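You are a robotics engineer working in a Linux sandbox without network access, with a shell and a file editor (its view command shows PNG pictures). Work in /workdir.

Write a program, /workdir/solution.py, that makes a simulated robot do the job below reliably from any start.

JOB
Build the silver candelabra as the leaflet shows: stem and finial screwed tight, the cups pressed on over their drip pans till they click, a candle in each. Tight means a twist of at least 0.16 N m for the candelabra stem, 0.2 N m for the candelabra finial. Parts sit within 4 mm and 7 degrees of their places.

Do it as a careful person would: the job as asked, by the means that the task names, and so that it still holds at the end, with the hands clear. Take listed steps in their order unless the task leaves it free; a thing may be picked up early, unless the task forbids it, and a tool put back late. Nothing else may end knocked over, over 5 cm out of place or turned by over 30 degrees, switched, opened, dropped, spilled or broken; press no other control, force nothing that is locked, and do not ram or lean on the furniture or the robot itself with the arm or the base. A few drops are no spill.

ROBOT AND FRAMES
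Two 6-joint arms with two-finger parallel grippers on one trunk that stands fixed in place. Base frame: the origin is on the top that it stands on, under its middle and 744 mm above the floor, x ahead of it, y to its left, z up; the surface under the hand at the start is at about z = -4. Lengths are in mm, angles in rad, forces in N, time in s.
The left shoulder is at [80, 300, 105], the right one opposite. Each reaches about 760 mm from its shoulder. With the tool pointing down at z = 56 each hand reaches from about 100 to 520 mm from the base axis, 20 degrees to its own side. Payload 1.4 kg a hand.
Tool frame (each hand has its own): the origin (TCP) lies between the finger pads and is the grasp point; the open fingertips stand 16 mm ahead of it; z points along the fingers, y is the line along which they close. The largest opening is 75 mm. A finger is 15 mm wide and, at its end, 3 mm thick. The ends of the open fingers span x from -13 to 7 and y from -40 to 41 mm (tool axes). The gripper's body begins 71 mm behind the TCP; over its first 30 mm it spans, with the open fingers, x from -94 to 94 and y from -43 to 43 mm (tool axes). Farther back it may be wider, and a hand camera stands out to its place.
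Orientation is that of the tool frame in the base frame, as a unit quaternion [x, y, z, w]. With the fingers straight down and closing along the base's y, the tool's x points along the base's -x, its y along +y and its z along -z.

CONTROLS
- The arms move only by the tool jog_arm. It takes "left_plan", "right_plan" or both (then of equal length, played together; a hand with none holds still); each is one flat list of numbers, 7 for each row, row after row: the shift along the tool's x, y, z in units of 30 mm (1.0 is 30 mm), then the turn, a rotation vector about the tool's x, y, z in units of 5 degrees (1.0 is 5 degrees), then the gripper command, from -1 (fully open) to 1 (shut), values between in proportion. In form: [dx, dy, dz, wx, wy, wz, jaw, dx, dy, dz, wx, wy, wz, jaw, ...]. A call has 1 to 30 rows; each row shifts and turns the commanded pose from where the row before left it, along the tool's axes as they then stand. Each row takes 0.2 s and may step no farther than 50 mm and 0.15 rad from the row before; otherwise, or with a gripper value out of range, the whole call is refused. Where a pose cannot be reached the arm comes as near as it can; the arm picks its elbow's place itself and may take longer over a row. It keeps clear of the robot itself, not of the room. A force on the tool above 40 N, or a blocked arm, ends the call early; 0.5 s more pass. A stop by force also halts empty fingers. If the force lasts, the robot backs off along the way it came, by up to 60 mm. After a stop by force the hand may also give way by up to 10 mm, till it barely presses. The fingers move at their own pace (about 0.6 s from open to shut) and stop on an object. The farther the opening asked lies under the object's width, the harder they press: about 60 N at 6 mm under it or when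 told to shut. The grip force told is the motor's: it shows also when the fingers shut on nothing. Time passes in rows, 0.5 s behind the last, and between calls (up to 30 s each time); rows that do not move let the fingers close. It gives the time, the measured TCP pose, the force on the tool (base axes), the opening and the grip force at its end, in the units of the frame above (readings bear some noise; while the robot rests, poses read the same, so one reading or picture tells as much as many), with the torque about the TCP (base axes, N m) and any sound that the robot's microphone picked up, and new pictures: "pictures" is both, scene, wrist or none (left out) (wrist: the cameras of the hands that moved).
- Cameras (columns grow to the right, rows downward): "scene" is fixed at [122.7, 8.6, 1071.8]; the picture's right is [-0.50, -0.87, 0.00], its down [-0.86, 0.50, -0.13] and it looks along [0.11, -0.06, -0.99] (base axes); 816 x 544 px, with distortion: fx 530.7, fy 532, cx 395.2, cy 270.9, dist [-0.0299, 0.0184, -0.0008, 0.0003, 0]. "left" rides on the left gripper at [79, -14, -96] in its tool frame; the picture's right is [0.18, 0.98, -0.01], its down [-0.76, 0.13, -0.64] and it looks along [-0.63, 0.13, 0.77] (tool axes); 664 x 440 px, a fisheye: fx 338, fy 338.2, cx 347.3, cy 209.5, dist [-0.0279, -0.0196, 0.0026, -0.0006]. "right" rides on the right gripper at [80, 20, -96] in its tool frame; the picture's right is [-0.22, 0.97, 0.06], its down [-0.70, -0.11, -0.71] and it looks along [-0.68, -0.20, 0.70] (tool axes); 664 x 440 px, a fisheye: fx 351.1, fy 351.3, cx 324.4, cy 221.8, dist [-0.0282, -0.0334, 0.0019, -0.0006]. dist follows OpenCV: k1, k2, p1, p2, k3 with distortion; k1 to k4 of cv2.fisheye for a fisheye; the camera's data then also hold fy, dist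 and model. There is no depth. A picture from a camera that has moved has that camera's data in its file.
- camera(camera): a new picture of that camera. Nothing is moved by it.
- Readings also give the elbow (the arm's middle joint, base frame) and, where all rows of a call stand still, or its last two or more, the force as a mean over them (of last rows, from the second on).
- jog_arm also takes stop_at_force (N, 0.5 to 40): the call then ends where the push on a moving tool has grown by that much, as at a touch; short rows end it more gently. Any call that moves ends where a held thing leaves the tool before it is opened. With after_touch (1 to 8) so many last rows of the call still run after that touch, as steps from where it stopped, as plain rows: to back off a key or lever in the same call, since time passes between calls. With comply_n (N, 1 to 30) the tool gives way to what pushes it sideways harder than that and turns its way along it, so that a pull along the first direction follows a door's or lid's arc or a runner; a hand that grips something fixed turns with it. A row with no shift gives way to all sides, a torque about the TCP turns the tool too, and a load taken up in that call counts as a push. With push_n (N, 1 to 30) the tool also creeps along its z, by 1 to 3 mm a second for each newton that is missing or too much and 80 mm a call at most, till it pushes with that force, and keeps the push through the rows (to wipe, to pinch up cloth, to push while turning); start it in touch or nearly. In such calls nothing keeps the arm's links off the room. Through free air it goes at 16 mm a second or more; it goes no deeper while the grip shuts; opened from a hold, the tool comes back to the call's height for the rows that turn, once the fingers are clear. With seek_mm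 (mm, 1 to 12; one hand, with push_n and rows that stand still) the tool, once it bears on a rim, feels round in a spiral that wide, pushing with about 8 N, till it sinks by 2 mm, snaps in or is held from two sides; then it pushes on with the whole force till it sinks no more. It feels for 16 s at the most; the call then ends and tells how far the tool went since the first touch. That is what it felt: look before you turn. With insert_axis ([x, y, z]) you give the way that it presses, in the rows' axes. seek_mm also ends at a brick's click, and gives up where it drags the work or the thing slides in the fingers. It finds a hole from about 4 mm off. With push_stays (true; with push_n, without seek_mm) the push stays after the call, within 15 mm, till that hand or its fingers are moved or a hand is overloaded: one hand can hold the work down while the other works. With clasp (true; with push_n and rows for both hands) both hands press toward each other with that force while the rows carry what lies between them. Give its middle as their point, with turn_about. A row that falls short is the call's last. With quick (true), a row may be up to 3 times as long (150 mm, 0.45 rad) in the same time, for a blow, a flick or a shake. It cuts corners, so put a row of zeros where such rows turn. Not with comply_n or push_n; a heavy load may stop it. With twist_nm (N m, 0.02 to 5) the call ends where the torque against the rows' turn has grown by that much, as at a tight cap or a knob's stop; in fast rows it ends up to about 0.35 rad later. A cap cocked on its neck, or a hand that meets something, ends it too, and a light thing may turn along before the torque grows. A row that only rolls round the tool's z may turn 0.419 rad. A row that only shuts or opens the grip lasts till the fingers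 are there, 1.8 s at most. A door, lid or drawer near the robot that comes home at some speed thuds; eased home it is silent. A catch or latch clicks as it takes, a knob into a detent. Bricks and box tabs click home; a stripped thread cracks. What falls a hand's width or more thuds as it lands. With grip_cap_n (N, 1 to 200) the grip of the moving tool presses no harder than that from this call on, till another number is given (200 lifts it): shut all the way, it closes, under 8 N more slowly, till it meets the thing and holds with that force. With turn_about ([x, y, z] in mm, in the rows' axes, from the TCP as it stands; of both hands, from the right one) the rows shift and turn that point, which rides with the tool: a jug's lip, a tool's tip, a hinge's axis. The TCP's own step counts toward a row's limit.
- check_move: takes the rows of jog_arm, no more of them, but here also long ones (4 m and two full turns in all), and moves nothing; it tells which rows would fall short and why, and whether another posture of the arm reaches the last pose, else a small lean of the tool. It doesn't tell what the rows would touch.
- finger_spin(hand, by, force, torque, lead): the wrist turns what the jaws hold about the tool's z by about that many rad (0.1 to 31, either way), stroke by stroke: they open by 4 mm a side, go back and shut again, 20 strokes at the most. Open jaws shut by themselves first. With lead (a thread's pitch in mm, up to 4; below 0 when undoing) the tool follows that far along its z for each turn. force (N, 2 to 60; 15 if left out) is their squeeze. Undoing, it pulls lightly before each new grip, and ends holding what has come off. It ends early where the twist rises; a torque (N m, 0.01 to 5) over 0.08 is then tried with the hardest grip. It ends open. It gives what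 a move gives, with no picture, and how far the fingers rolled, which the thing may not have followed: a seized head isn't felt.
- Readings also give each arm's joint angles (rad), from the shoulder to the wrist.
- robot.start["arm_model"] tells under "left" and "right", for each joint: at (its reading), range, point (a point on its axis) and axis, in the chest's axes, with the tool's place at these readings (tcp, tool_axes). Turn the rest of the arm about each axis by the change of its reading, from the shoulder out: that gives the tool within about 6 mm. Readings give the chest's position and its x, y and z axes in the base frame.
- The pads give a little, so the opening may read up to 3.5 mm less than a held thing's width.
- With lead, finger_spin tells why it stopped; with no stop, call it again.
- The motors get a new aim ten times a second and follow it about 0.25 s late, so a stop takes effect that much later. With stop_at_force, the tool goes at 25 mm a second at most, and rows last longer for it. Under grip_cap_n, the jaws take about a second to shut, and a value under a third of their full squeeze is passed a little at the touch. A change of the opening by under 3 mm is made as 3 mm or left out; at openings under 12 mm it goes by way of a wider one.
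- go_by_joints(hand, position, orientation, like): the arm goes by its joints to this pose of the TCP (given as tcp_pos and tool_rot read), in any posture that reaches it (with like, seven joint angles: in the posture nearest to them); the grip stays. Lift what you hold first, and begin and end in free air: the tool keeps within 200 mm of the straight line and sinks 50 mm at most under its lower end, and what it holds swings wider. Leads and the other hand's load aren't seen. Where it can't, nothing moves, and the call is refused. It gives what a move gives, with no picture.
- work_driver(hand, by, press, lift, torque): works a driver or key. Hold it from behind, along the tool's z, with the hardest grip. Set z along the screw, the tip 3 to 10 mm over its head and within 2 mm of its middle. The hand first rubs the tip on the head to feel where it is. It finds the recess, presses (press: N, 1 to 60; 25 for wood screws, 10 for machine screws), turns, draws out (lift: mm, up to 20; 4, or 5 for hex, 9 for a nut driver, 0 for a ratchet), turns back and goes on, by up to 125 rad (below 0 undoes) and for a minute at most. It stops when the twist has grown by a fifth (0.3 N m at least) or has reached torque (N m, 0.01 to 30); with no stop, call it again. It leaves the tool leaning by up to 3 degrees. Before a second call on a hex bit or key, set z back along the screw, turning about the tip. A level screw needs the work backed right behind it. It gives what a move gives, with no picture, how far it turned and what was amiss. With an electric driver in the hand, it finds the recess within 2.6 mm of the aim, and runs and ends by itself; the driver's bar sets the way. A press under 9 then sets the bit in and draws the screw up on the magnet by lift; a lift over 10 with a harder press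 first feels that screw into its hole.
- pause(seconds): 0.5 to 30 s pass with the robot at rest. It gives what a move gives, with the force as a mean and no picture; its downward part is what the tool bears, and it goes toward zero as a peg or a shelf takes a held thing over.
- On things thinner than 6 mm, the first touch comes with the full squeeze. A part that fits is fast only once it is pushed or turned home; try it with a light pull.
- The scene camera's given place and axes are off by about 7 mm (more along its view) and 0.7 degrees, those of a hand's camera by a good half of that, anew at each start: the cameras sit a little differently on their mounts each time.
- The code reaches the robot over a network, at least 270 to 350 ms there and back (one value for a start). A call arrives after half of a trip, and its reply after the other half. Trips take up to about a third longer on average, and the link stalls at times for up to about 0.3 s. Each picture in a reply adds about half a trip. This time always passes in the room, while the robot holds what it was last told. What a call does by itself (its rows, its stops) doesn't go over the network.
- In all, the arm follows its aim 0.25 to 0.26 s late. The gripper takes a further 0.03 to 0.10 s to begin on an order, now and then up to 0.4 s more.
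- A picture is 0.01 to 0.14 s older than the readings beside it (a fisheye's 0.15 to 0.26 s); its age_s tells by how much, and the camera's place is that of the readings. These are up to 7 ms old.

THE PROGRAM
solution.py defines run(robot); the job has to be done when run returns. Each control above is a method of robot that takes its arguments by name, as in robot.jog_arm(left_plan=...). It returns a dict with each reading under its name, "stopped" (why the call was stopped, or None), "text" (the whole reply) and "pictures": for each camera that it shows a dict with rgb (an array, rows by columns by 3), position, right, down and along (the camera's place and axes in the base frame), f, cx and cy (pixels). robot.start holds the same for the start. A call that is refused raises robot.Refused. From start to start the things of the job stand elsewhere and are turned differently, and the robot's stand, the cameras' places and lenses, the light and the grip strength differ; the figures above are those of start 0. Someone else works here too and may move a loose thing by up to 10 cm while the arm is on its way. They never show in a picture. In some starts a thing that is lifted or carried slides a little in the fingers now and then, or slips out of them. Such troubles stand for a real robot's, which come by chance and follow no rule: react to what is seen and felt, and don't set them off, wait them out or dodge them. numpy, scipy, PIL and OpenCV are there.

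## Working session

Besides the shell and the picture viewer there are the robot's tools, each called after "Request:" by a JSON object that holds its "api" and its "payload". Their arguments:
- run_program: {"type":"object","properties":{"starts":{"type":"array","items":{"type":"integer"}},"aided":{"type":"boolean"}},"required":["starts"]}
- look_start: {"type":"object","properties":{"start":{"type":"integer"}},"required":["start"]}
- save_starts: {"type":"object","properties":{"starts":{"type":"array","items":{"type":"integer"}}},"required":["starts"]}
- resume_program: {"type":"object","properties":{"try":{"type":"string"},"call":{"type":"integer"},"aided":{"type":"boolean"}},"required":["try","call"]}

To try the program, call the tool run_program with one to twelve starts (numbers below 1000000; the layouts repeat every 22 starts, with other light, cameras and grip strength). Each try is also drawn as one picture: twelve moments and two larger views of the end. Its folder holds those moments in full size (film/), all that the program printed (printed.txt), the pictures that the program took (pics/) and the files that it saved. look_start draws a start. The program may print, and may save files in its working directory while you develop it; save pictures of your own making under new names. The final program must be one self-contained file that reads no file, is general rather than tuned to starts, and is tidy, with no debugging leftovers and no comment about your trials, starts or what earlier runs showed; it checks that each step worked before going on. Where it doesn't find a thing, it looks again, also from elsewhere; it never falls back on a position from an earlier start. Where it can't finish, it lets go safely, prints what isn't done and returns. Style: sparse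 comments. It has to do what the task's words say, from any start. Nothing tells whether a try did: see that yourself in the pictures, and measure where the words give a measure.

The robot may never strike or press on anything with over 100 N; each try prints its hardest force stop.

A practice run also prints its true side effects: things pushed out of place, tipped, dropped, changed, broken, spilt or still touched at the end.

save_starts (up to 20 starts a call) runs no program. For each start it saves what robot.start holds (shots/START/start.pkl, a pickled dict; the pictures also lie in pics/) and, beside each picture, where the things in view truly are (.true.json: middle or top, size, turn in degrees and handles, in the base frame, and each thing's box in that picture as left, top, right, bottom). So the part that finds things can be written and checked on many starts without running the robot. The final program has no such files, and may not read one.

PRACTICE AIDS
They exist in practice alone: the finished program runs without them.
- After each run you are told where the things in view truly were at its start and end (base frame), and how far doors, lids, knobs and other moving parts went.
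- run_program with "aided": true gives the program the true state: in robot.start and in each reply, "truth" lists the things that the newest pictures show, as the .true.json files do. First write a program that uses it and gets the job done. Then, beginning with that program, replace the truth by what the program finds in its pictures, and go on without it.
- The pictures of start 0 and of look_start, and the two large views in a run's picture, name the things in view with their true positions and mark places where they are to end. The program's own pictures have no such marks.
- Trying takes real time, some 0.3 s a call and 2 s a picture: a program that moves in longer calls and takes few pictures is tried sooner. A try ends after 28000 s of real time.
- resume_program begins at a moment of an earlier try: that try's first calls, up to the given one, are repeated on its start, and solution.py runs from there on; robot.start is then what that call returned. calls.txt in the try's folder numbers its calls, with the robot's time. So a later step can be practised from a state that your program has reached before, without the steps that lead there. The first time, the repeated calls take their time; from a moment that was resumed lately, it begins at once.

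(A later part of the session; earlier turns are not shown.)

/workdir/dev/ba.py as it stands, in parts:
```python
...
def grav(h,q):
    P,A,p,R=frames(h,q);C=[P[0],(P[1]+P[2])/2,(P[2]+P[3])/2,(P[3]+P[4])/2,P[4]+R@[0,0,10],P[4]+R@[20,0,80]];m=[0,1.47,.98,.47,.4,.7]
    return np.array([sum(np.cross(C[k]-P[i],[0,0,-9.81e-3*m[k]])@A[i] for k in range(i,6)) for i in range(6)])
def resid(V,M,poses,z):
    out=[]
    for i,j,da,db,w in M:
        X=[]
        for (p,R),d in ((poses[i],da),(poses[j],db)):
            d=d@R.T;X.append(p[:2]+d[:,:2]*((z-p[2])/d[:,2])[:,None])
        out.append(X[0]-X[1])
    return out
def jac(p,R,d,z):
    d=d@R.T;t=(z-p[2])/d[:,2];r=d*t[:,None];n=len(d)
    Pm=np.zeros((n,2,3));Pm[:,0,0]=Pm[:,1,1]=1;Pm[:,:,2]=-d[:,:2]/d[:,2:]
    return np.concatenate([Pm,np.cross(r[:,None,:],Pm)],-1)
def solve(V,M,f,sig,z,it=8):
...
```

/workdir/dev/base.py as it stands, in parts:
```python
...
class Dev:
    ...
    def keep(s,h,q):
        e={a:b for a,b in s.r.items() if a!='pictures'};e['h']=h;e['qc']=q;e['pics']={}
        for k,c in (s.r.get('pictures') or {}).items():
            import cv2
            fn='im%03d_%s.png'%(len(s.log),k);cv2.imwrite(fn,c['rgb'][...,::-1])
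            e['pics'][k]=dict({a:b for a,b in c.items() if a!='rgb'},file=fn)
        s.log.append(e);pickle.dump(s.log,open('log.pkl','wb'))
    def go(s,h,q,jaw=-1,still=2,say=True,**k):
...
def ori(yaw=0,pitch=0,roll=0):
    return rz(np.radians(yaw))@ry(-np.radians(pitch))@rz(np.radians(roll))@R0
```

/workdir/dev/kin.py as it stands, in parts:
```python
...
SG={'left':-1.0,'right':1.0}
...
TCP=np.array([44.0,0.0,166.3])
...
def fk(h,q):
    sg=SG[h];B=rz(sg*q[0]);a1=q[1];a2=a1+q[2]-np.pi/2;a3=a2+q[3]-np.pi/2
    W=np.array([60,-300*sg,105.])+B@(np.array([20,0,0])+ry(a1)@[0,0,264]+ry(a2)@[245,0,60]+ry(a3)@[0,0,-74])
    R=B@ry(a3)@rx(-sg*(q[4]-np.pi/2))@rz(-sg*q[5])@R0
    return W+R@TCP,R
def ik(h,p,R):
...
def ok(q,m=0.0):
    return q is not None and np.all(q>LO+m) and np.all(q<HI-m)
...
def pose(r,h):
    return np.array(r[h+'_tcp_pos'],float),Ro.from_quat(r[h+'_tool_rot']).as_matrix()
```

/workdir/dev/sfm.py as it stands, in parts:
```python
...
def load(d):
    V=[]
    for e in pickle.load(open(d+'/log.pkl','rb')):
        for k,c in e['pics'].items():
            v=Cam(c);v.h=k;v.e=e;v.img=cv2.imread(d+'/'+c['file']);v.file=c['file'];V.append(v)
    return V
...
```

```bash
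cd /workdir; cat > /tmp/a.py <<'E'
import sys;sys.path.insert(0,'dev')
from sfm import *
F=['runs/005_start0/im050_right.png','runs/005_start0/im020_left.png','runs/004_start4/im036_right.png','runs/004_start4/im050_right.png','shots/16/pics/000_right.png','shots/1/pics/000_right.png']
T=[]
for f in F:
    im=cv2.imread(f)[:300];L=np.log(cv2.GaussianBlur(im.astype(np.float32),(0,0),.8)+8)
    X=np.stack([L[...,1],L[...,2]-L[...,1],L[...,0]-L[...,1]],-1)
    m=(X[...,1]-X[...,2]>.15)&(im[...,1]>80)
    for k in range(6):
        mu=np.median(X[m],0);C=np.cov(X[m].T);C[0,0]+=.1;d=np.sqrt(np.einsum('...i,ij,...j',X-mu,np.linalg.inv(C),X-mu));m=d<2.7
    print(mu,np.sqrt(np.diag(C)))
    g=lambda a:cv2.cvtColor(np.clip(a,0,255).astype(np.uint8),cv2.COLOR_GRAY2BGR)
    T.append(np.hstack([im,g(d*25),g(128+600*(X[...,1]-mu[1]))]))
cv2.imwrite('/tmp/m.png',np.vstack(T))
E
python3 /tmp/a.py
```

```text
[ 5.03  0.05 -0.39] [0.34 0.01 0.04]
[ 5.22  0.11 -0.39] [0.36 0.02 0.04]
[ 5.12  0.15 -0.32] [0.35 0.02 0.03]
[ 5.14  0.15 -0.31] [0.34 0.02 0.03]
[ 5.4   0.13 -0.14] [0.4  0.06 0.06]
[ 5.25  0.02 -0.3 ] [0.34 0.02 0.02]
```

View /tmp/m.png

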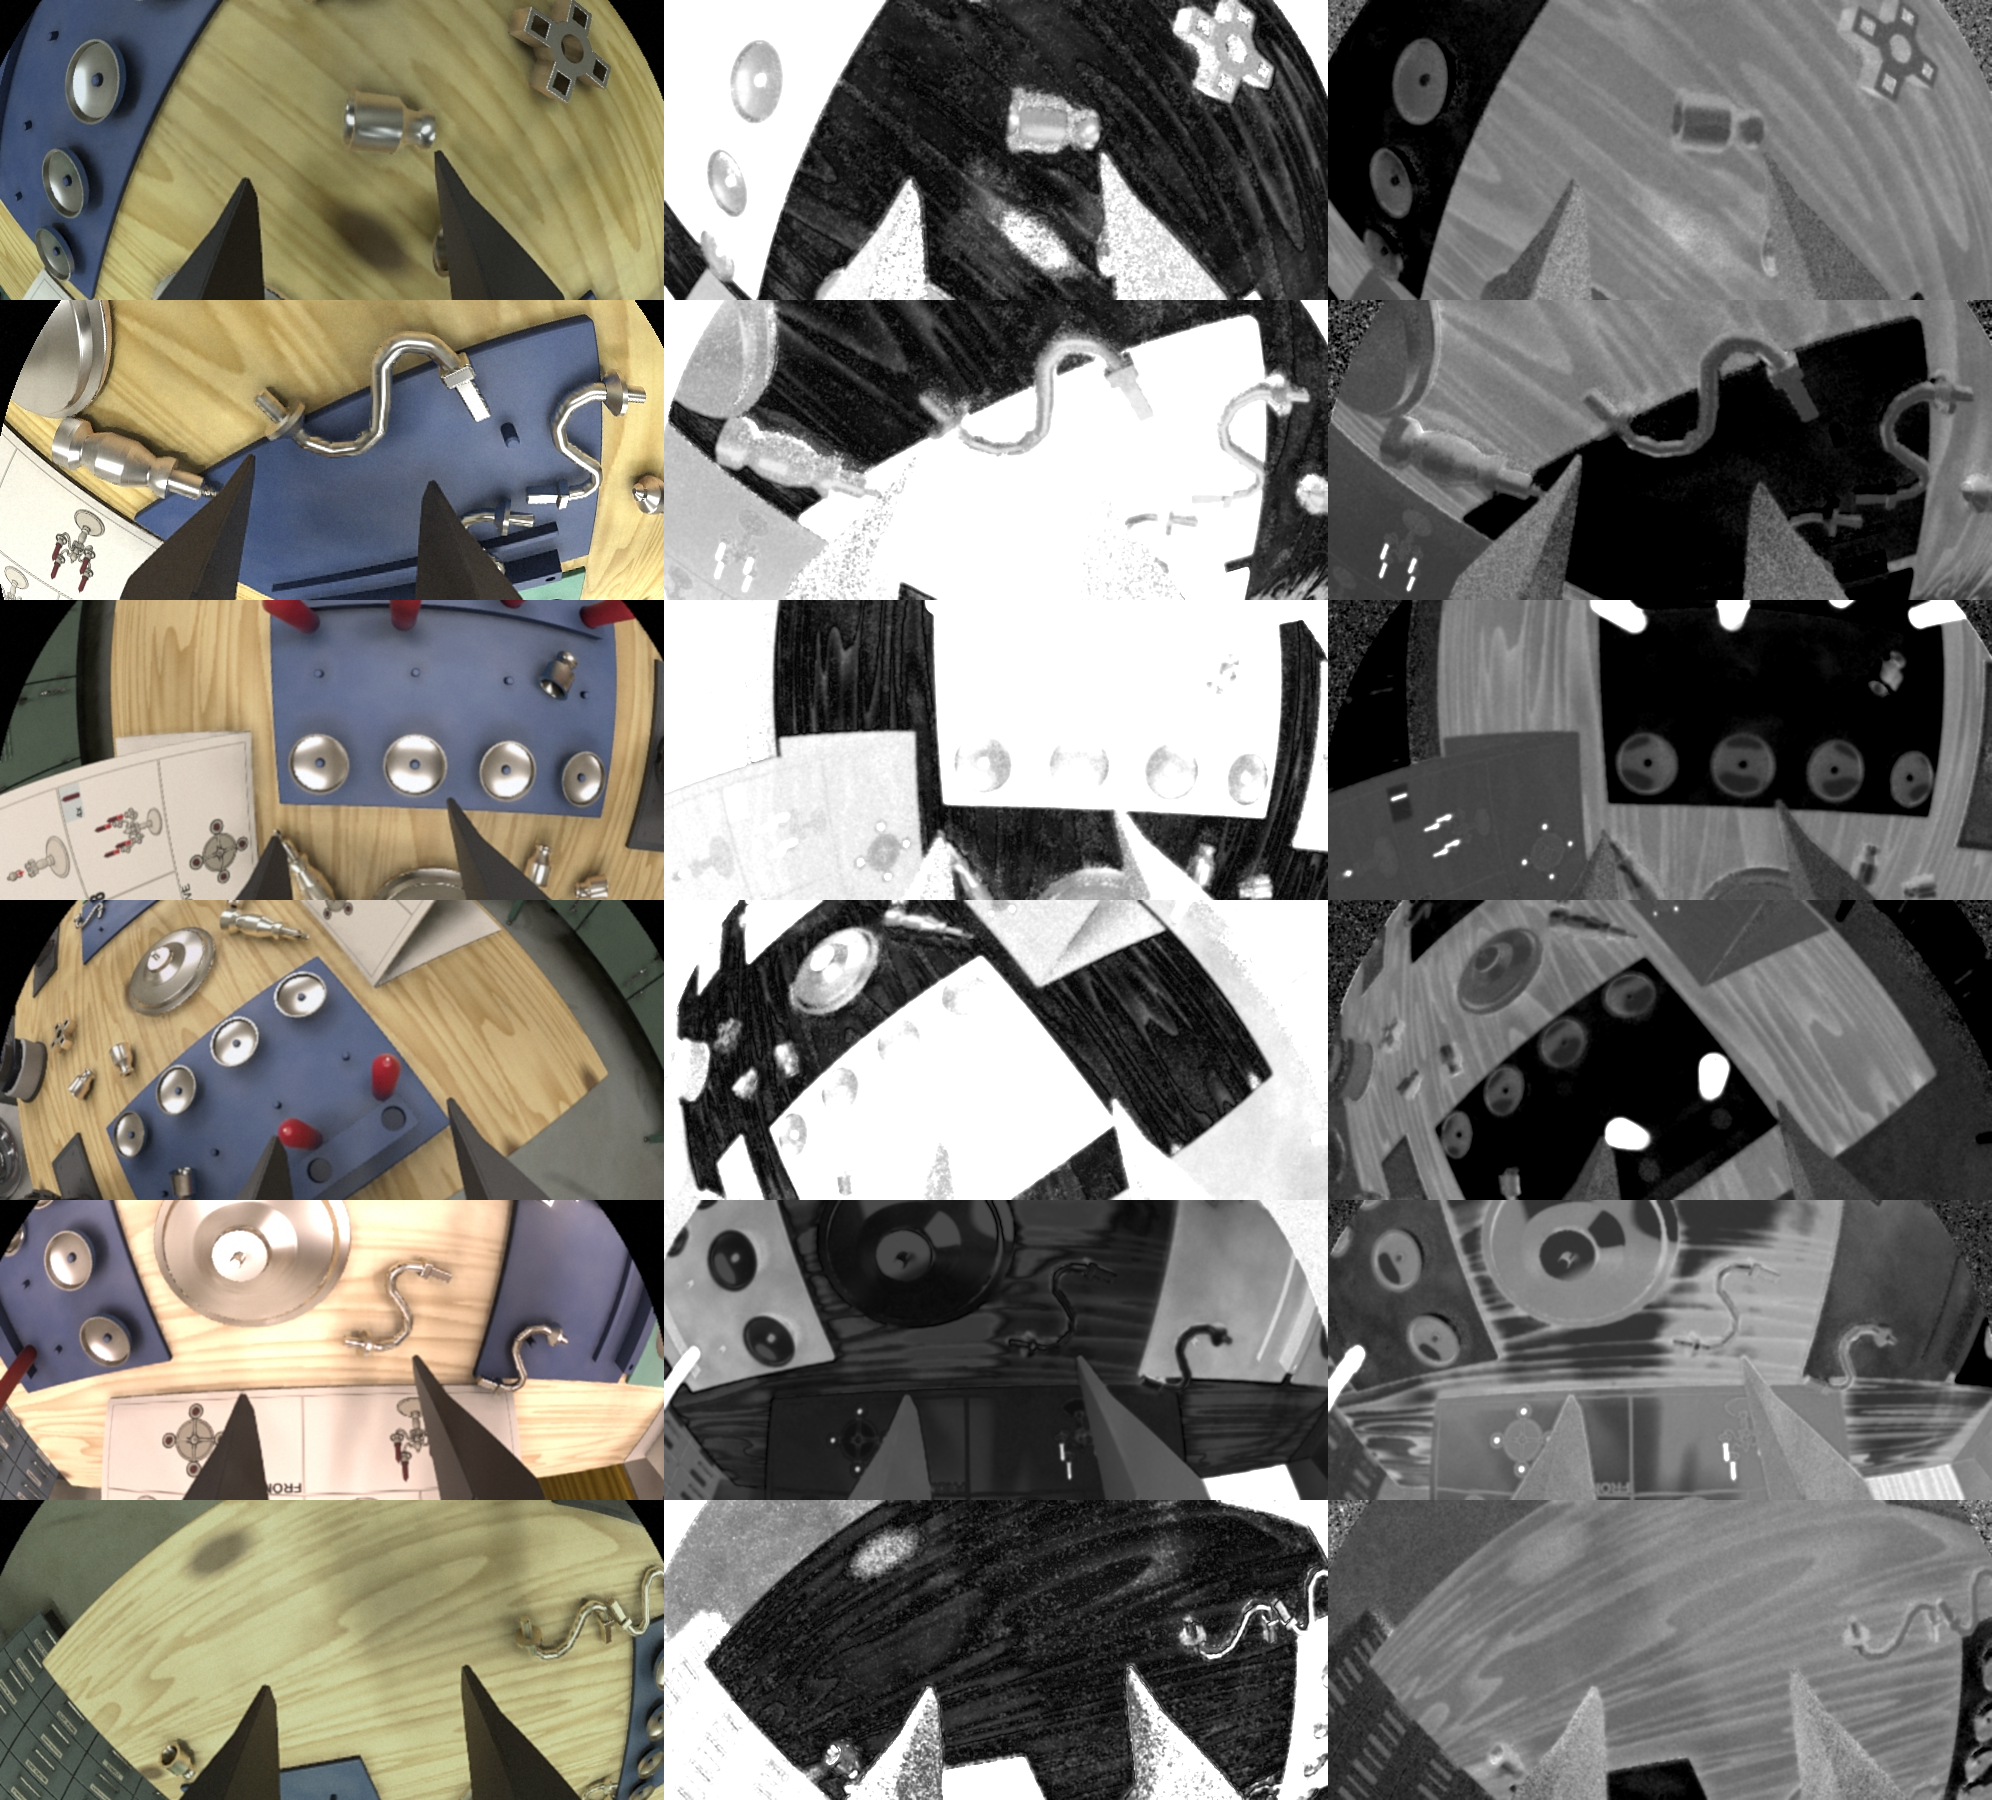

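```bash
cd /workdir
cat > dev/e4.py <<'E'
def run(robot):
    D=Dev(robot);rng=np.random.default_rng(2)
    def at(h,p,yaw,pitch,roll=0,jaw=-1,cams=None):
        q=ik(h,np.array(p,float),ori(yaw,pitch,roll))
        if not ok(q): print('bad',p,q);return
        r=D.go(h,q,jaw=jaw,say=False,still=4)
        for k in r:
            if 'reach' in k: print(p,r[k])
        for c in cams or []:
            m=D.r;D.r=dict(m);D.r['pictures']=robot.camera(camera=c)['pictures'];D.keep(h,q)
    at('right',[470,-150,150],0,15,cams=['right'])
    at('right',[540,-120,200],10,45,cams=['right'])
    at('right',[540,0,200],10,45,cams=['right'])
    at('right',[560,-50,250],10,60,cams=['right'])
    at('right',[320,-200,160],0,10)
    at('right',[320,-80,130],0,0)
    at('left',[330,110,260],-90,60,cams=['left'])
    at('right',[320,-80,130],0,0,jaw=1,cams=['left','right'])
    at('right',[320,-80,130],0,0,jaw=0.3,cams=['right'])
    at('right',[320,-100,130],-45,0,cams=['left','right'])
    at('right',[320,-100,130],-80,0,cams=['left'])
    at('right',[320,-120,130],45,0,cams=['left'])
    at('right',[320,-140,130],90,0,cams=['left'])
    at('right',[320,-140,130],90,0,jaw=1,cams=['left'])
    at('right',[320,-120,130],140,0,cams=['left'])
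    print(robot.camera(camera='left').keys())
    at('left',[300,450,170],30,15)
    for h in ('right','left'):
        sg=SG[h];Q=[]
        while len(Q)<16:
            psi=rng.uniform(-25,55)*sg;r=rng.uniform(200,430)
            p=np.array([60+r*np.cos(np.radians(psi)),-300*sg+r*np.sin(np.radians(psi)),rng.uniform(135,200)])
            R=ori(psi+rng.uniform(-110,110),rng.uniform(-50,5),rng.uniform(-20,20))
            q=ik(h,p,R)
            if ok(q,0.05) and (p-R@TCP)[0]<520 and (p-R@TCP)[1]*sg<-40: Q.append(q)
        cur=ik(h,*D.cmd[h])
        while Q:
            cur=Q.pop(int(np.argmin([np.abs(a-cur).max() for a in Q])))
            D.go(h,cur,pictures='wrist',say=False,still=8)
        D.go(h,ik(h,np.array([150,-550*sg,170.]),ori(-70*sg,15)),pictures='scene' if h=='left' else 'none')
E
cat dev/kin.py dev/base.py dev/e4.py > solution.py
```

```text
(no output)
```

Request:
{"api": "run_program", "payload": {"starts": [0]}}

```text
start 0: the program ran to its end; ended at 197 s after 66 calls; force stops 0; side effects: none; picture: runs/006_start0/film.png
truly, at the start (base frame, mm): candelabra foot middle [420.0, -33.0, 19.0], turned -105.0 degrees; candelabra hub middle [129.0, -17.0, 7.0], turned -159.0 degrees; candelabra arm middle [308.0, 127.0, 9.0], turned 5.0 degrees; drip pan middle [222.0, -205.0, 17.0], turned 53.0 degrees; red candle middle [224.0, -328.0, 51.0], turned 178.0 degrees; candelabra arm middle [220.0, 199.0, 11.0], turned -106.0 degrees; drip pan middle [302.0, -203.0, 17.0], turned 6.0 degrees; red candle middle [307.0, -355.0, 51.0], turned -177.0 degrees; candelabra arm middle [297.0, 265.0, 15.0], turned -109.0 degrees; drip pan middle [382.0, -200.0, 17.0], turned -7.0 degrees; red candle middle [387.0, -352.0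, 51.0], turned 108.0 degrees; candelabra arm middle [617.0, 263.0, 5.0], turned -153.0 degrees; drip pan middle [462.0, -197.0, 17.0], turned 87.0 degrees; red candle middle [467.0, -349.0, 51.0], turned -44.0 degrees; candelabra stem middle [441.0, 84.0, 11.0], turned -153.0 degrees; candelabra finial middle [156.0, 282.0, 9.0], turned 59.0 degrees
truly, at the end (base frame, mm): candelabra foot middle [420.0, -33.0, 19.0], turned -105.0 degrees; candelabra hub middle [129.0, -17.0, 7.0], turned -159.0 degrees; candelabra arm middle [308.0, 127.0, 9.0], turned 5.0 degrees; drip pan middle [222.0, -205.0, 17.0], turned 53.0 degrees; red candle middle [224.0, -328.0, 51.0], turned 178.0 degrees; candelabra arm middle [220.0, 199.0, 11.0], turned -106.0 degrees; drip pan middle [302.0, -203.0, 17.0], turned 6.0 degrees; red candle middle [307.0, -355.0, 51.0], turned -177.0 degrees; candelabra arm middle [297.0, 265.0, 15.0], turned -109.0 degrees; drip pan middle [382.0, -200.0, 17.0], turned -7.0 degrees; red candle middle [387.0, -352.0, 51.0], turned 108.0 degrees; candelabra arm middle [617.0, 263.0, 5.0], turned -153.0 degrees; drip pan middle [462.0, -197.0, 17.0], turned 87.0 degrees; red candle middle [467.0, -349.0, 51.0], turned -44.0 degrees; candelabra stem middle [441.0, 84.0, 11.0], turned -153.0 degrees; candelabra finial middle [156.0, 282.0, 9.0], turned 59.0 degrees
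dict_keys(['stopped', 'text', 'taken', 'pictures'])
r [ 150.7 -551.3  171.1] err [ 0.7 -1.3  1.1] qerr [-0.15  1.15 -1.38  1.08 -0.18  0.52] [1.2, -2.9, 1.8] None 128.2 2.5
l [148.6 544.6 160.5] err [-1.4 -5.4 -9.5] qerr [0.45 0.84 1.27 0.46 0.66 0.48] [0.3, -0.1, -1.9] None 196.8 2.9
```

```bash
cd /workdir; python3 - <<'E'
import glob,cv2,numpy as np
F=sorted(glob.glob('runs/006_start0/im*.png'))[3:18];print(F)
I=[cv2.imread(f)[::-1,::-1] for f in F]
cv2.imwrite('/tmp/m.png',np.vstack([np.hstack([cv2.resize(i[130:],None,fx=1.5,fy=1.5,interpolation=cv2.INTER_CUBIC) for i in I[k:k+2]]) for k in (0,2)]))
J=[I[k] for k in (4,5,6,8,10,11,12,13,14)]
cv2.imwrite('/tmp/m2.png',np.vstack([np.hstack(J[k:k+3]) for k in (0,3,6)]))
E
```

```text
['runs/006_start0/im002_right.png', 'runs/006_start0/im004_right.png', 'runs/006_start0/im006_right.png', 'runs/006_start0/im008_right.png', 'runs/006_start0/im012_left.png', 'runs/006_start0/im014_left.png', 'runs/006_start0/im015_right.png', 'runs/006_start0/im017_right.png', 'runs/006_start0/im019_left.png', 'runs/006_start0/im020_right.png', 'runs/006_start0/im022_left.png', 'runs/006_start0/im024_left.png', 'runs/006_start0/im026_left.png', 'runs/006_start0/im028_left.png', 'runs/006_start0/im030_left.png']
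```

View /tmp/m.png

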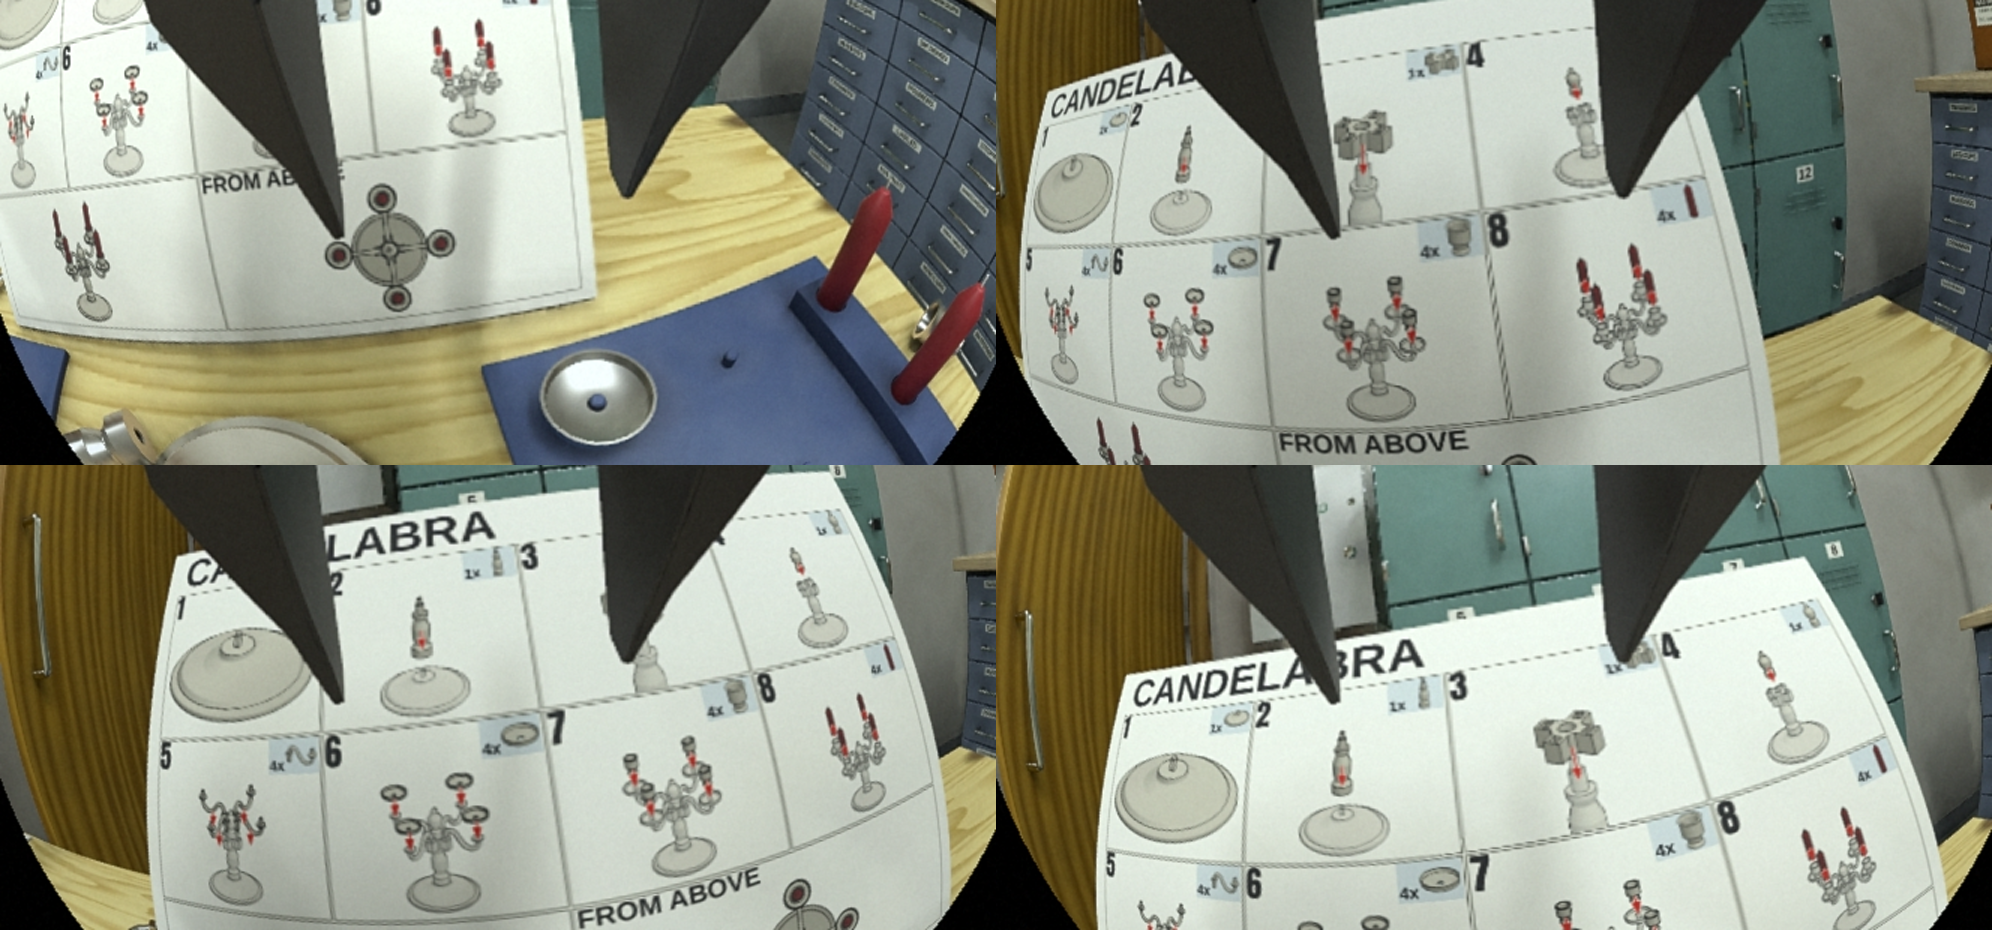

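View /tmp/m2.png

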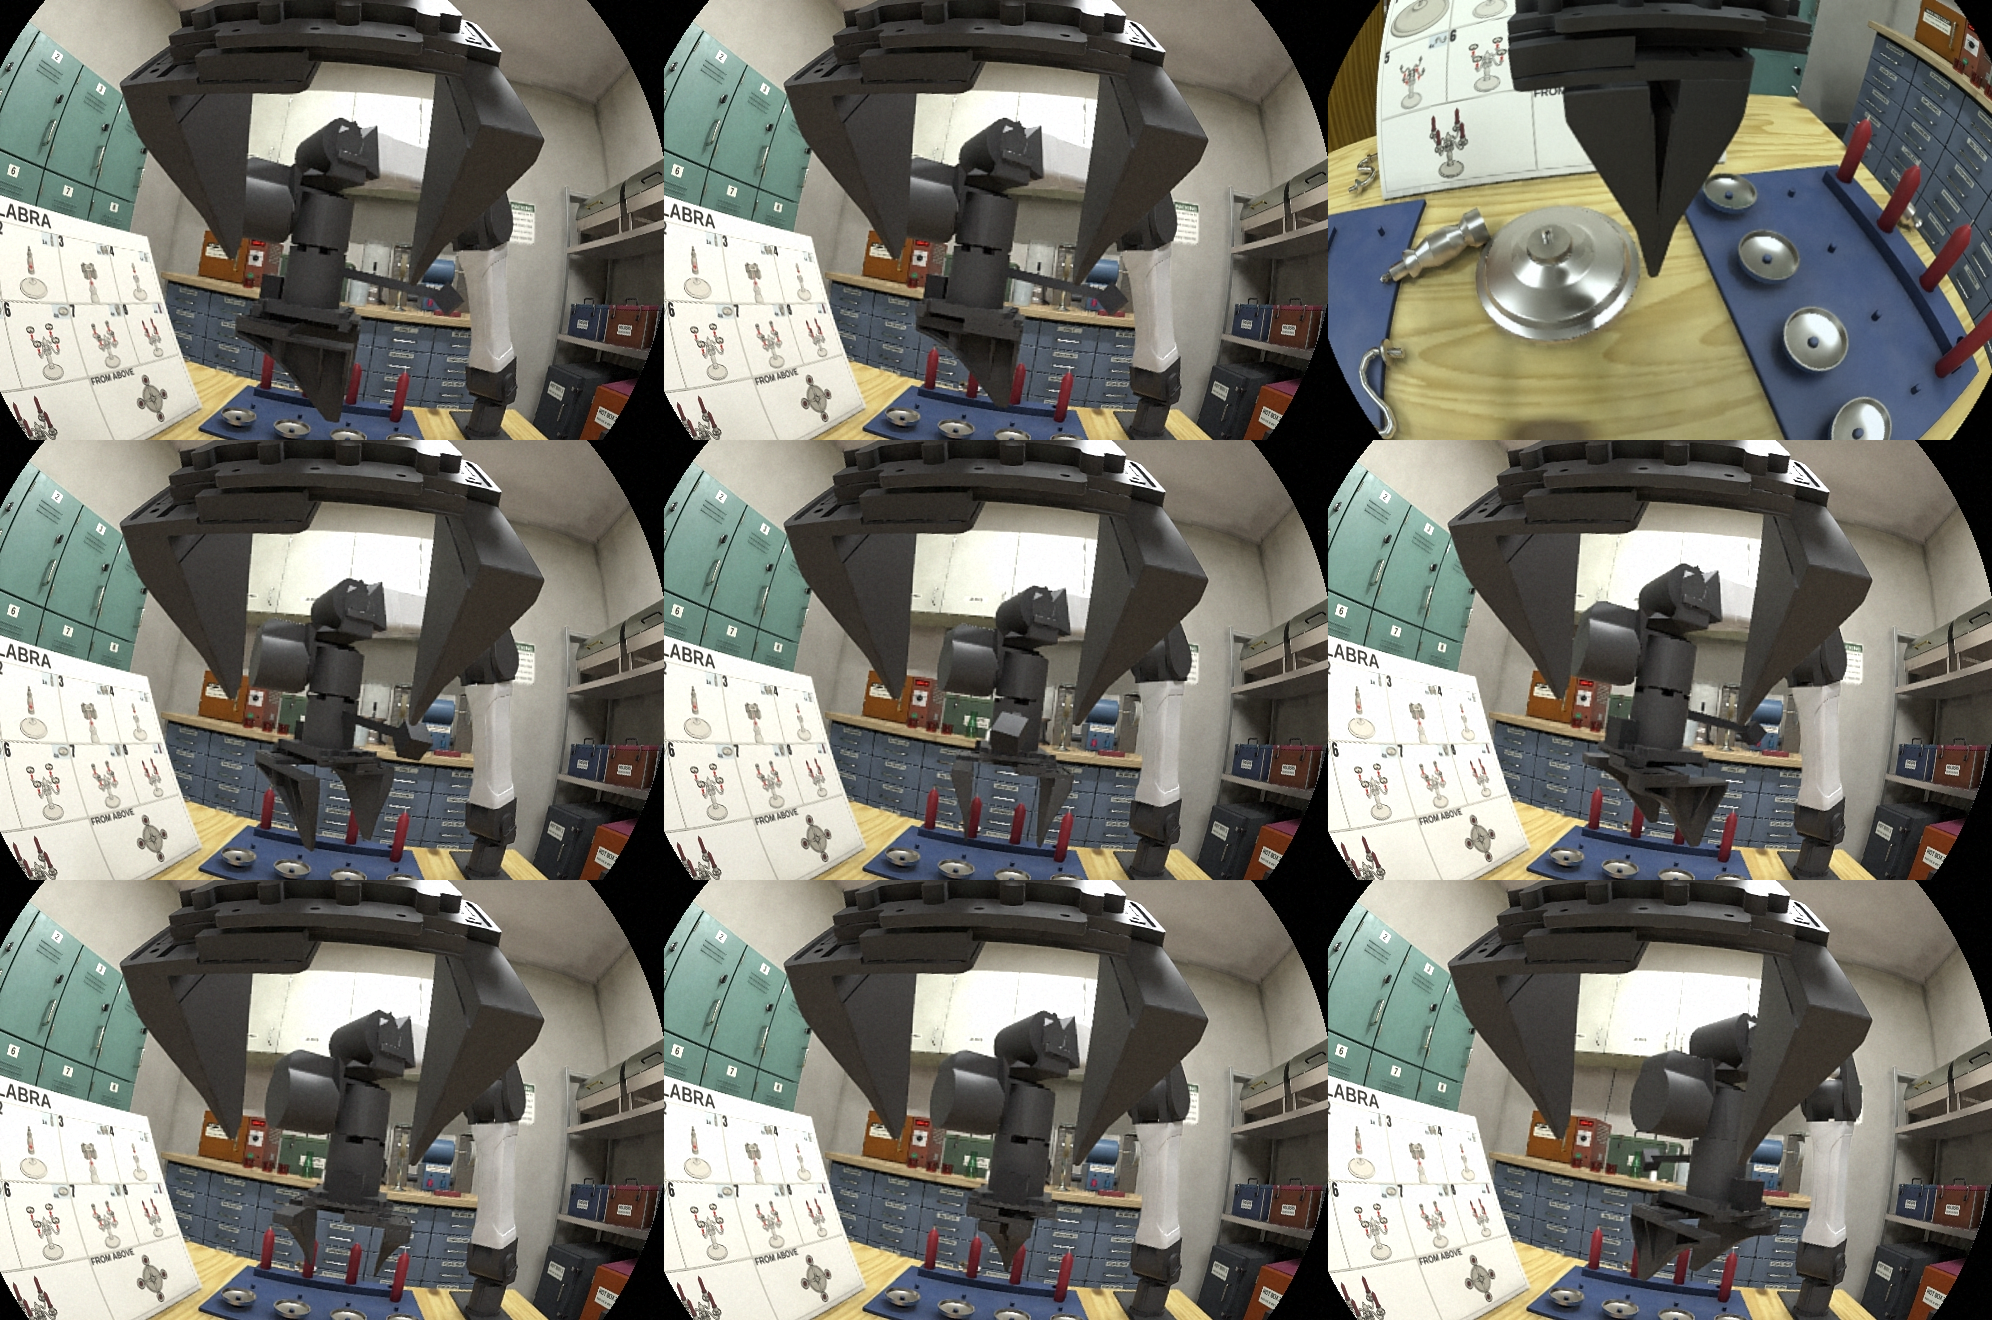

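```bash
cd /workdir
cat > dev/cal.py <<'E'
import time
from ba import *
D=np.radians(1)
def finger_mask(v):
    m=np.ones(v.img.shape[:2],np.uint8)
    if v.h=='scene': return m
    w=v.e[v.h+'_opening']/2
    for s in (-1,1):
        P=np.array([[x,s*(w+y),z] for x,y,z in [(10,-5,21),(10,9,21),(-12,-5,21),(-12,9,21),(12,-5,-72),(12,36,-60),(-90,-5,-62),(-90,36,-62)]])
        P=np.concatenate([P[:,None]*t+P[None]*(1-t) for t in (.25,.5)]).reshape(-1,3)
        cv2.fillConvexPoly(m,cv2.convexHull(v.pix((P-v.mp)@v.mR).astype(np.int32)),0)
    m[335:,100:580]=0
    return m
def prep(v):
    if v.h!='scene':
        p,R=pose(v.e,v.h);v.q=ik(v.h,p,R);v.mp=R.T@(v.p-p);v.mR=R.T@v.R;v.g=grav(v.h,v.q)
        v.lag=(v.e['qc']-v.q)/D if v.e['h']==v.h else np.zeros(6)
    v.p0,v.R0=v.p,v.R
    im=v.img.astype(np.float32);L=np.log(cv2.GaussianBlur(im,(0,0),1.5)+8)
    v.ok=finger_mask(v)&(cv2.erode(v.img.max(-1),np.ones((5,5)))>6)
    warm=L[...,2]-L[...,0]
    v.wood=cv2.erode(((warm>0.1)&(L[...,2]>4.5)).astype(np.uint8)&v.ok,np.ones((5,5)))
    v.layers=np.dstack([np.log(im[...,0]+.5*im[...,1]+12),v.ok,v.wood]).astype(np.float32)
def flat(v,z,res,wood):
    xs=np.arange(-60,720,8.);ys=np.arange(-860,700,8.)
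    X=(np.stack(np.broadcast_arrays(xs[:,None],ys[None,:],z),-1)-v.p)@v.R;n=np.linalg.norm(X,axis=-1)
    good=((X[...,2]/n>0.45)&((v.p[2]-z)/n>0.45)).astype(np.float32)
    uv=cv2.resize(np.dstack([v.pix(X),good]).astype(np.float32),None,fx=8/res,fy=8/res,interpolation=cv2.INTER_LINEAR)
    src=v.layers if v.h=='scene' else cv2.GaussianBlur(v.layers,(0,0),res*.55)
    o=cv2.remap(src,uv[...,0],uv[...,1],cv2.INTER_LINEAR);m=((o[...,2 if wood else 1]>.98)&(uv[...,2]>.99)).astype(np.float32)
    g=o[...,0]*m;B=lambda a,s:cv2.GaussianBlur(a,(0,0),s)
    hp=(B(g,.8)/(B(m,.8)+1e-6)-B(g,4)/(B(m,4)+1e-6))*m
    hp/=np.sqrt(B(hp*hp,4)/(B(m,4)+1e-6)+1e-4)
    return hp,m
def match(A,B,res,half,rad):
    (a,ma),(b,mb)=A,B;k=2*half+1
    both=cv2.blur(ma*mb,(k,k));e=half+rad;out=[]
    I,J=np.nonzero(both[e:-e:half+2,e:-e:half+2]>.8);sel=np.random.default_rng(0).permutation(len(I))[:80]
    for i,j in zip(I[sel]*(half+2)+e,J[sel]*(half+2)+e):
        c=cv2.matchTemplate(b[i-e:i+e+1,j-e:j+e+1],a[i-half:i+half+1,j-half:j+half+1],cv2.TM_CCORR_NORMED)
        _,top,_,(y,x)=cv2.minMaxLoc(c)
        if top<.55 or not(0<x<2*rad and 0<y<2*rad): continue
        c=c[x-1:x+2,y-1:y+2].astype(float);xy=(c[2,2]+c[0,0]-c[0,2]-c[2,0])/4
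        H=-np.array([[c[0,1]+c[2,1]-2*top,xy],[xy,c[1,0]+c[1,2]-2*top]]);g=np.array([c[2,1]-c[0,1],c[1,2]-c[1,0]])/2
        w,U=np.linalg.eigh(H);w=np.maximum(w,.005);d=np.clip(U@(U.T@g/w),-1,1)+[x-rad,y-rad]
        pa=(np.array([i,j])+.5)*res+[-64,-864]
        out.append((pa,pa+d*res,(U*np.sqrt(np.maximum(w-.02,.001)*2/(1.05-top))).T/res))
    return [np.array(x) for x in zip(*out)]
def solve2(V,M,f,sig,x,it):
    n=len(V)
    for sc in it:
        P,z=f(x);G=np.zeros((6*n,len(x)))
        for a in range(len(x)):
            y=x.copy();y[a]+=sig[a]*1e-3
            Q,z1=f(y,a)
            for i,pr in enumerate(Q):
                if pr is None: continue
                Dm=pr[1]@P[i][1].T
                G[6*i:6*i+6,a]=np.r_[pr[0]-P[i][0]-[0,0,z1-z],Dm[2,1],Dm[0,2],Dm[1,0]]/(sig[a]*1e-3)
        H=np.zeros((6*n,6*n));g=np.zeros(6*n);rs=resid(V,M,P,z);al=[]
        for (i,j,da,db,S),r in zip(M,rs):
            J=np.concatenate([jac(*P[i],da,z),-jac(*P[j],db,z)],-1)
            J[:,:,2]-=r*.5/(P[i][0][2]-z);J[:,:,8]-=r*.5/(P[j][0][2]-z)
            J=S@J;r=(S@r[...,None])[...,0];W=1/(1+(r**2).sum(1)/sc**2)**2;al.append(np.c_[r,r[:,1]/np.linalg.norm(S[:,1],axis=1)])
            ix=np.r_[6*i:6*i+6,6*j:6*j+6];Jw=(J*W[:,None,None]).reshape(-1,12);H[np.ix_(ix,ix)]+=Jw.T@J.reshape(-1,12);g[ix]+=Jw.T@r.ravel()
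        A=G.T@H@G+np.diag(1/sig**2);x=x-np.linalg.solve(A,G.T@g+x/sig**2)
    al=np.concatenate(al);print('n',len(al),'res',np.median(np.abs(al),0))
    return x,np.sqrt(np.diag(np.linalg.inv(A)))
def calibrate(V,zsig=6,z0=-5,free=.15):
    for v in V: prep(v)
    N=55
    def f(x,a=None):
        o=[]
        for i,v in enumerate(V):
            if a is not None and a>=N and (a-N)//6!=i: o.append(None);continue
            if v.h=='scene': o.append((v.p0+x[48:51],Ro.from_rotvec(x[51:54]*D).as_matrix()@v.R0));continue
            y=x[:24] if v.h=='left' else x[24:48]
            p,R=fk(v.h,v.q+D*(y[:6]+y[12:18]*v.g+y[18:24]*v.lag+x[N+6*i:N+6+6*i]))
            o.append((p+R@(v.mp+y[6:9]),R@Ro.from_rotvec(y[9:12]*D).as_matrix()@v.mR))
        return o,z0+x[54]
    s=[1,1,1,2.5,2.5,2.5]+[2.5]*3+[.3]*3+[1e-4,.1,.2,1,1,2]+[.4]*6
    sig=np.array(s+s+[5,5,8,.5,.5,.5,zsig]+[free]*6*len(V));x=np.zeros(len(sig))
    for res,wood,half,rad,it in ((4,False,10,10,(20,10,5,3,2)),(2,True,12,5,(10,5,3,2)),(1,True,14,3,(5,3,2,2))):
        t=time.time();z=z0+x[54];F=[flat(v,z,res,wood) for v in V];k=int(8/res);S=np.array([m[::k,::k].ravel() for _,m in F]);O=S@S.T;M=[]
        np.fill_diagonal(O,0);pairs=set()
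        for i in range(len(V)):
            c=[j for j in np.argsort(-O[i]) if O[i,j]>100];c=c[:3]+c[3::max(1,len(c)//5)]
            pairs|={(min(i,j),max(i,j)) for j in c}
        for i,j in pairs:
            if V[i].h==V[j].h=='scene': continue
            m=match(F[i],F[j],res,half,rad)
            if m and len(m[0])>4:
                d=[(np.c_[p,np.full(len(p),z)]-v.p)@v.R for p,v in ((m[0],V[i]),(m[1],V[j]))];M.append((i,j,*d,m[2]))
        x,sd=solve2(V,M,f,sig,x,it)
        for v,(p,R) in zip(V,f(x)[0]): v.p,v.R=p,R
        print('t %.1f'%(time.time()-t),len(M))
    print('L',x[:24]);print('R',x[24:48]);print('sd',sd[24:48]);print('S',x[48:55],sd[48:55])
    e=x[N:].reshape(-1,6)
    for h in SG:
        I=[i for i,v in enumerate(V) if v.h==h and v.e['h']==h];print(h,e[I].std(0),sd[N:].reshape(-1,6)[I].mean(0))
    return x
if __name__=='__main__':
    d=sys.argv[1];V=[v for v in load(d) if int(v.file[2:5])>=int(sys.argv[2])]
    x=calibrate(V);pickle.dump((x,{v.file:(v.p,v.R) for v in V}),open(d+'/cal.pkl','wb'))
E
export OMP_NUM_THREADS=1 OPENBLAS_NUM_THREADS=1; python3 dev/cal.py runs/006_start0 31 & python3 dev/cal.py runs/004_start4 1 > /tmp/b4; wait; cat /tmp/b4
```

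```text
n 3516 res [0.34 0.38 1.14]
t 2.0 167
n 4773 res [0.08 0.1  0.08]
t 2.2 189
n 12468 res [0.08 0.11 0.06]
t 5.9 209
L [ 0.91 -0.17 -0.18 -1.19  1.    0.86  2.39 -0.95 -6.86 -0.4  -0.33  0.01 -0.    0.04 -0.02  0.98  0.28  0.11 -0.22 -0.07 -0.04 -0.19 -0.26 -0.06]
R [-0.36 -0.09  0.3  -0.31  0.67  2.65  2.71 -0.73 -2.79 -0.21  0.25  0.07 -0.    0.01  0.05  0.78  0.67  0.01 -0.35 -0.01  0.02 -0.12 -0.1  -0.14]
sd [0.09 0.2  0.71 0.42 0.05 0.3  0.31 0.66 1.01 0.05 0.09 0.29 0.   0.03 0.15 0.44 0.4  1.95 0.1  0.06 0.05 0.07 0.07 0.06]
S [ 8.08 -1.46 13.98 -0.4   0.51 -1.08  1.34] [1.31 1.37 1.56 0.07 0.07 0.05 1.54]
left [0.09 0.08 0.09 0.06 0.22 0.1 ] [0.08 0.08 0.08 0.08 0.07 0.08]
right [0.07 0.09 0.07 0.1  0.23 0.04] [0.07 0.08 0.09 0.09 0.07 0.08]
n 8564 res [0.38 0.44 1.45]
t 4.8 331
n 11068 res [0.13 0.18 0.18]
t 5.8 342
n 13236 res [0.1  0.15 0.09]
t 10.5 370
L [ 0.61  0.21 -0.17 -2.06 -0.33 -1.47  2.    4.26 -3.61 -0.4   0.01 -0.12  0.    0.04 -0.06  0.1   0.62  1.13 -0.27 -0.04 -0.04 -0.12 -0.11 -0.31]
R [-1.48  0.41  0.   -0.23 -1.96  2.07  1.22  1.55 -2.08  0.2  -0.04 -0.02  0.    0.03 -0.04  0.48 -0.57  0.42 -0.34 -0.06 -0.03 -0.17 -0.35 -0.34]
sd [0.07 0.16 0.62 0.2  0.05 0.29 0.23 0.67 0.44 0.04 0.05 0.29 0.   0.02 0.12 0.16 0.18 1.72 0.08 0.04 0.04 0.06 0.05 0.05]
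S [22.34  1.18 -1.12  0.03  0.81 -1.18 -1.71] [1.05 0.92 1.01 0.05 0.06 0.05 0.81]
left [0.1  0.11 0.1  0.08 0.21 0.12] [0.07 0.07 0.08 0.07 0.07 0.08]
right [0.08 0.07 0.08 0.07 0.25 0.12] [0.08 0.08 0.1  0.09 0.08 0.09]
```

```bash
cd /workdir; cat > /tmp/a.py <<'E'
import sys;sys.path.insert(0,'dev')
from cal import *
im=np.full((1000,1500,3),255,np.uint8)
for row,(d,k) in enumerate((('runs/006_start0',31),('runs/004_start4',1))):
    V=[v for v in load(d) if int(v.file[2:5])>=k];x,_=pickle.load(open(d+'/cal.pkl','rb'))
    for v in V: prep(v)
    for hi,h in enumerate(SG):
        y=x[24*hi:24*hi+24]
        for j,(jj,sc) in enumerate(((3,150),(4,300),(5,1500))):
            cx,cy=250+500*j,125+250*(2*row+hi);cv2.line(im,(cx-240,cy),(cx+240,cy),(0,0,0));cv2.line(im,(cx,cy-100),(cx,cy+100),(0,0,0))
            for i,v in enumerate(V):
                if v.h!=h: continue
                e=(y[12:18]*v.g+y[18:24]*v.lag+x[55+6*i:61+6*i])[jj]
                cv2.circle(im,(int(cx+v.g[jj]*sc),int(cy-e*100)),4,(0,0,255) if v.lag[jj]>0 else (255,0,0),-1)
cv2.imwrite('/tmp/m.png',im)
E
python3 /tmp/a.py
```

```text
(no output)
```

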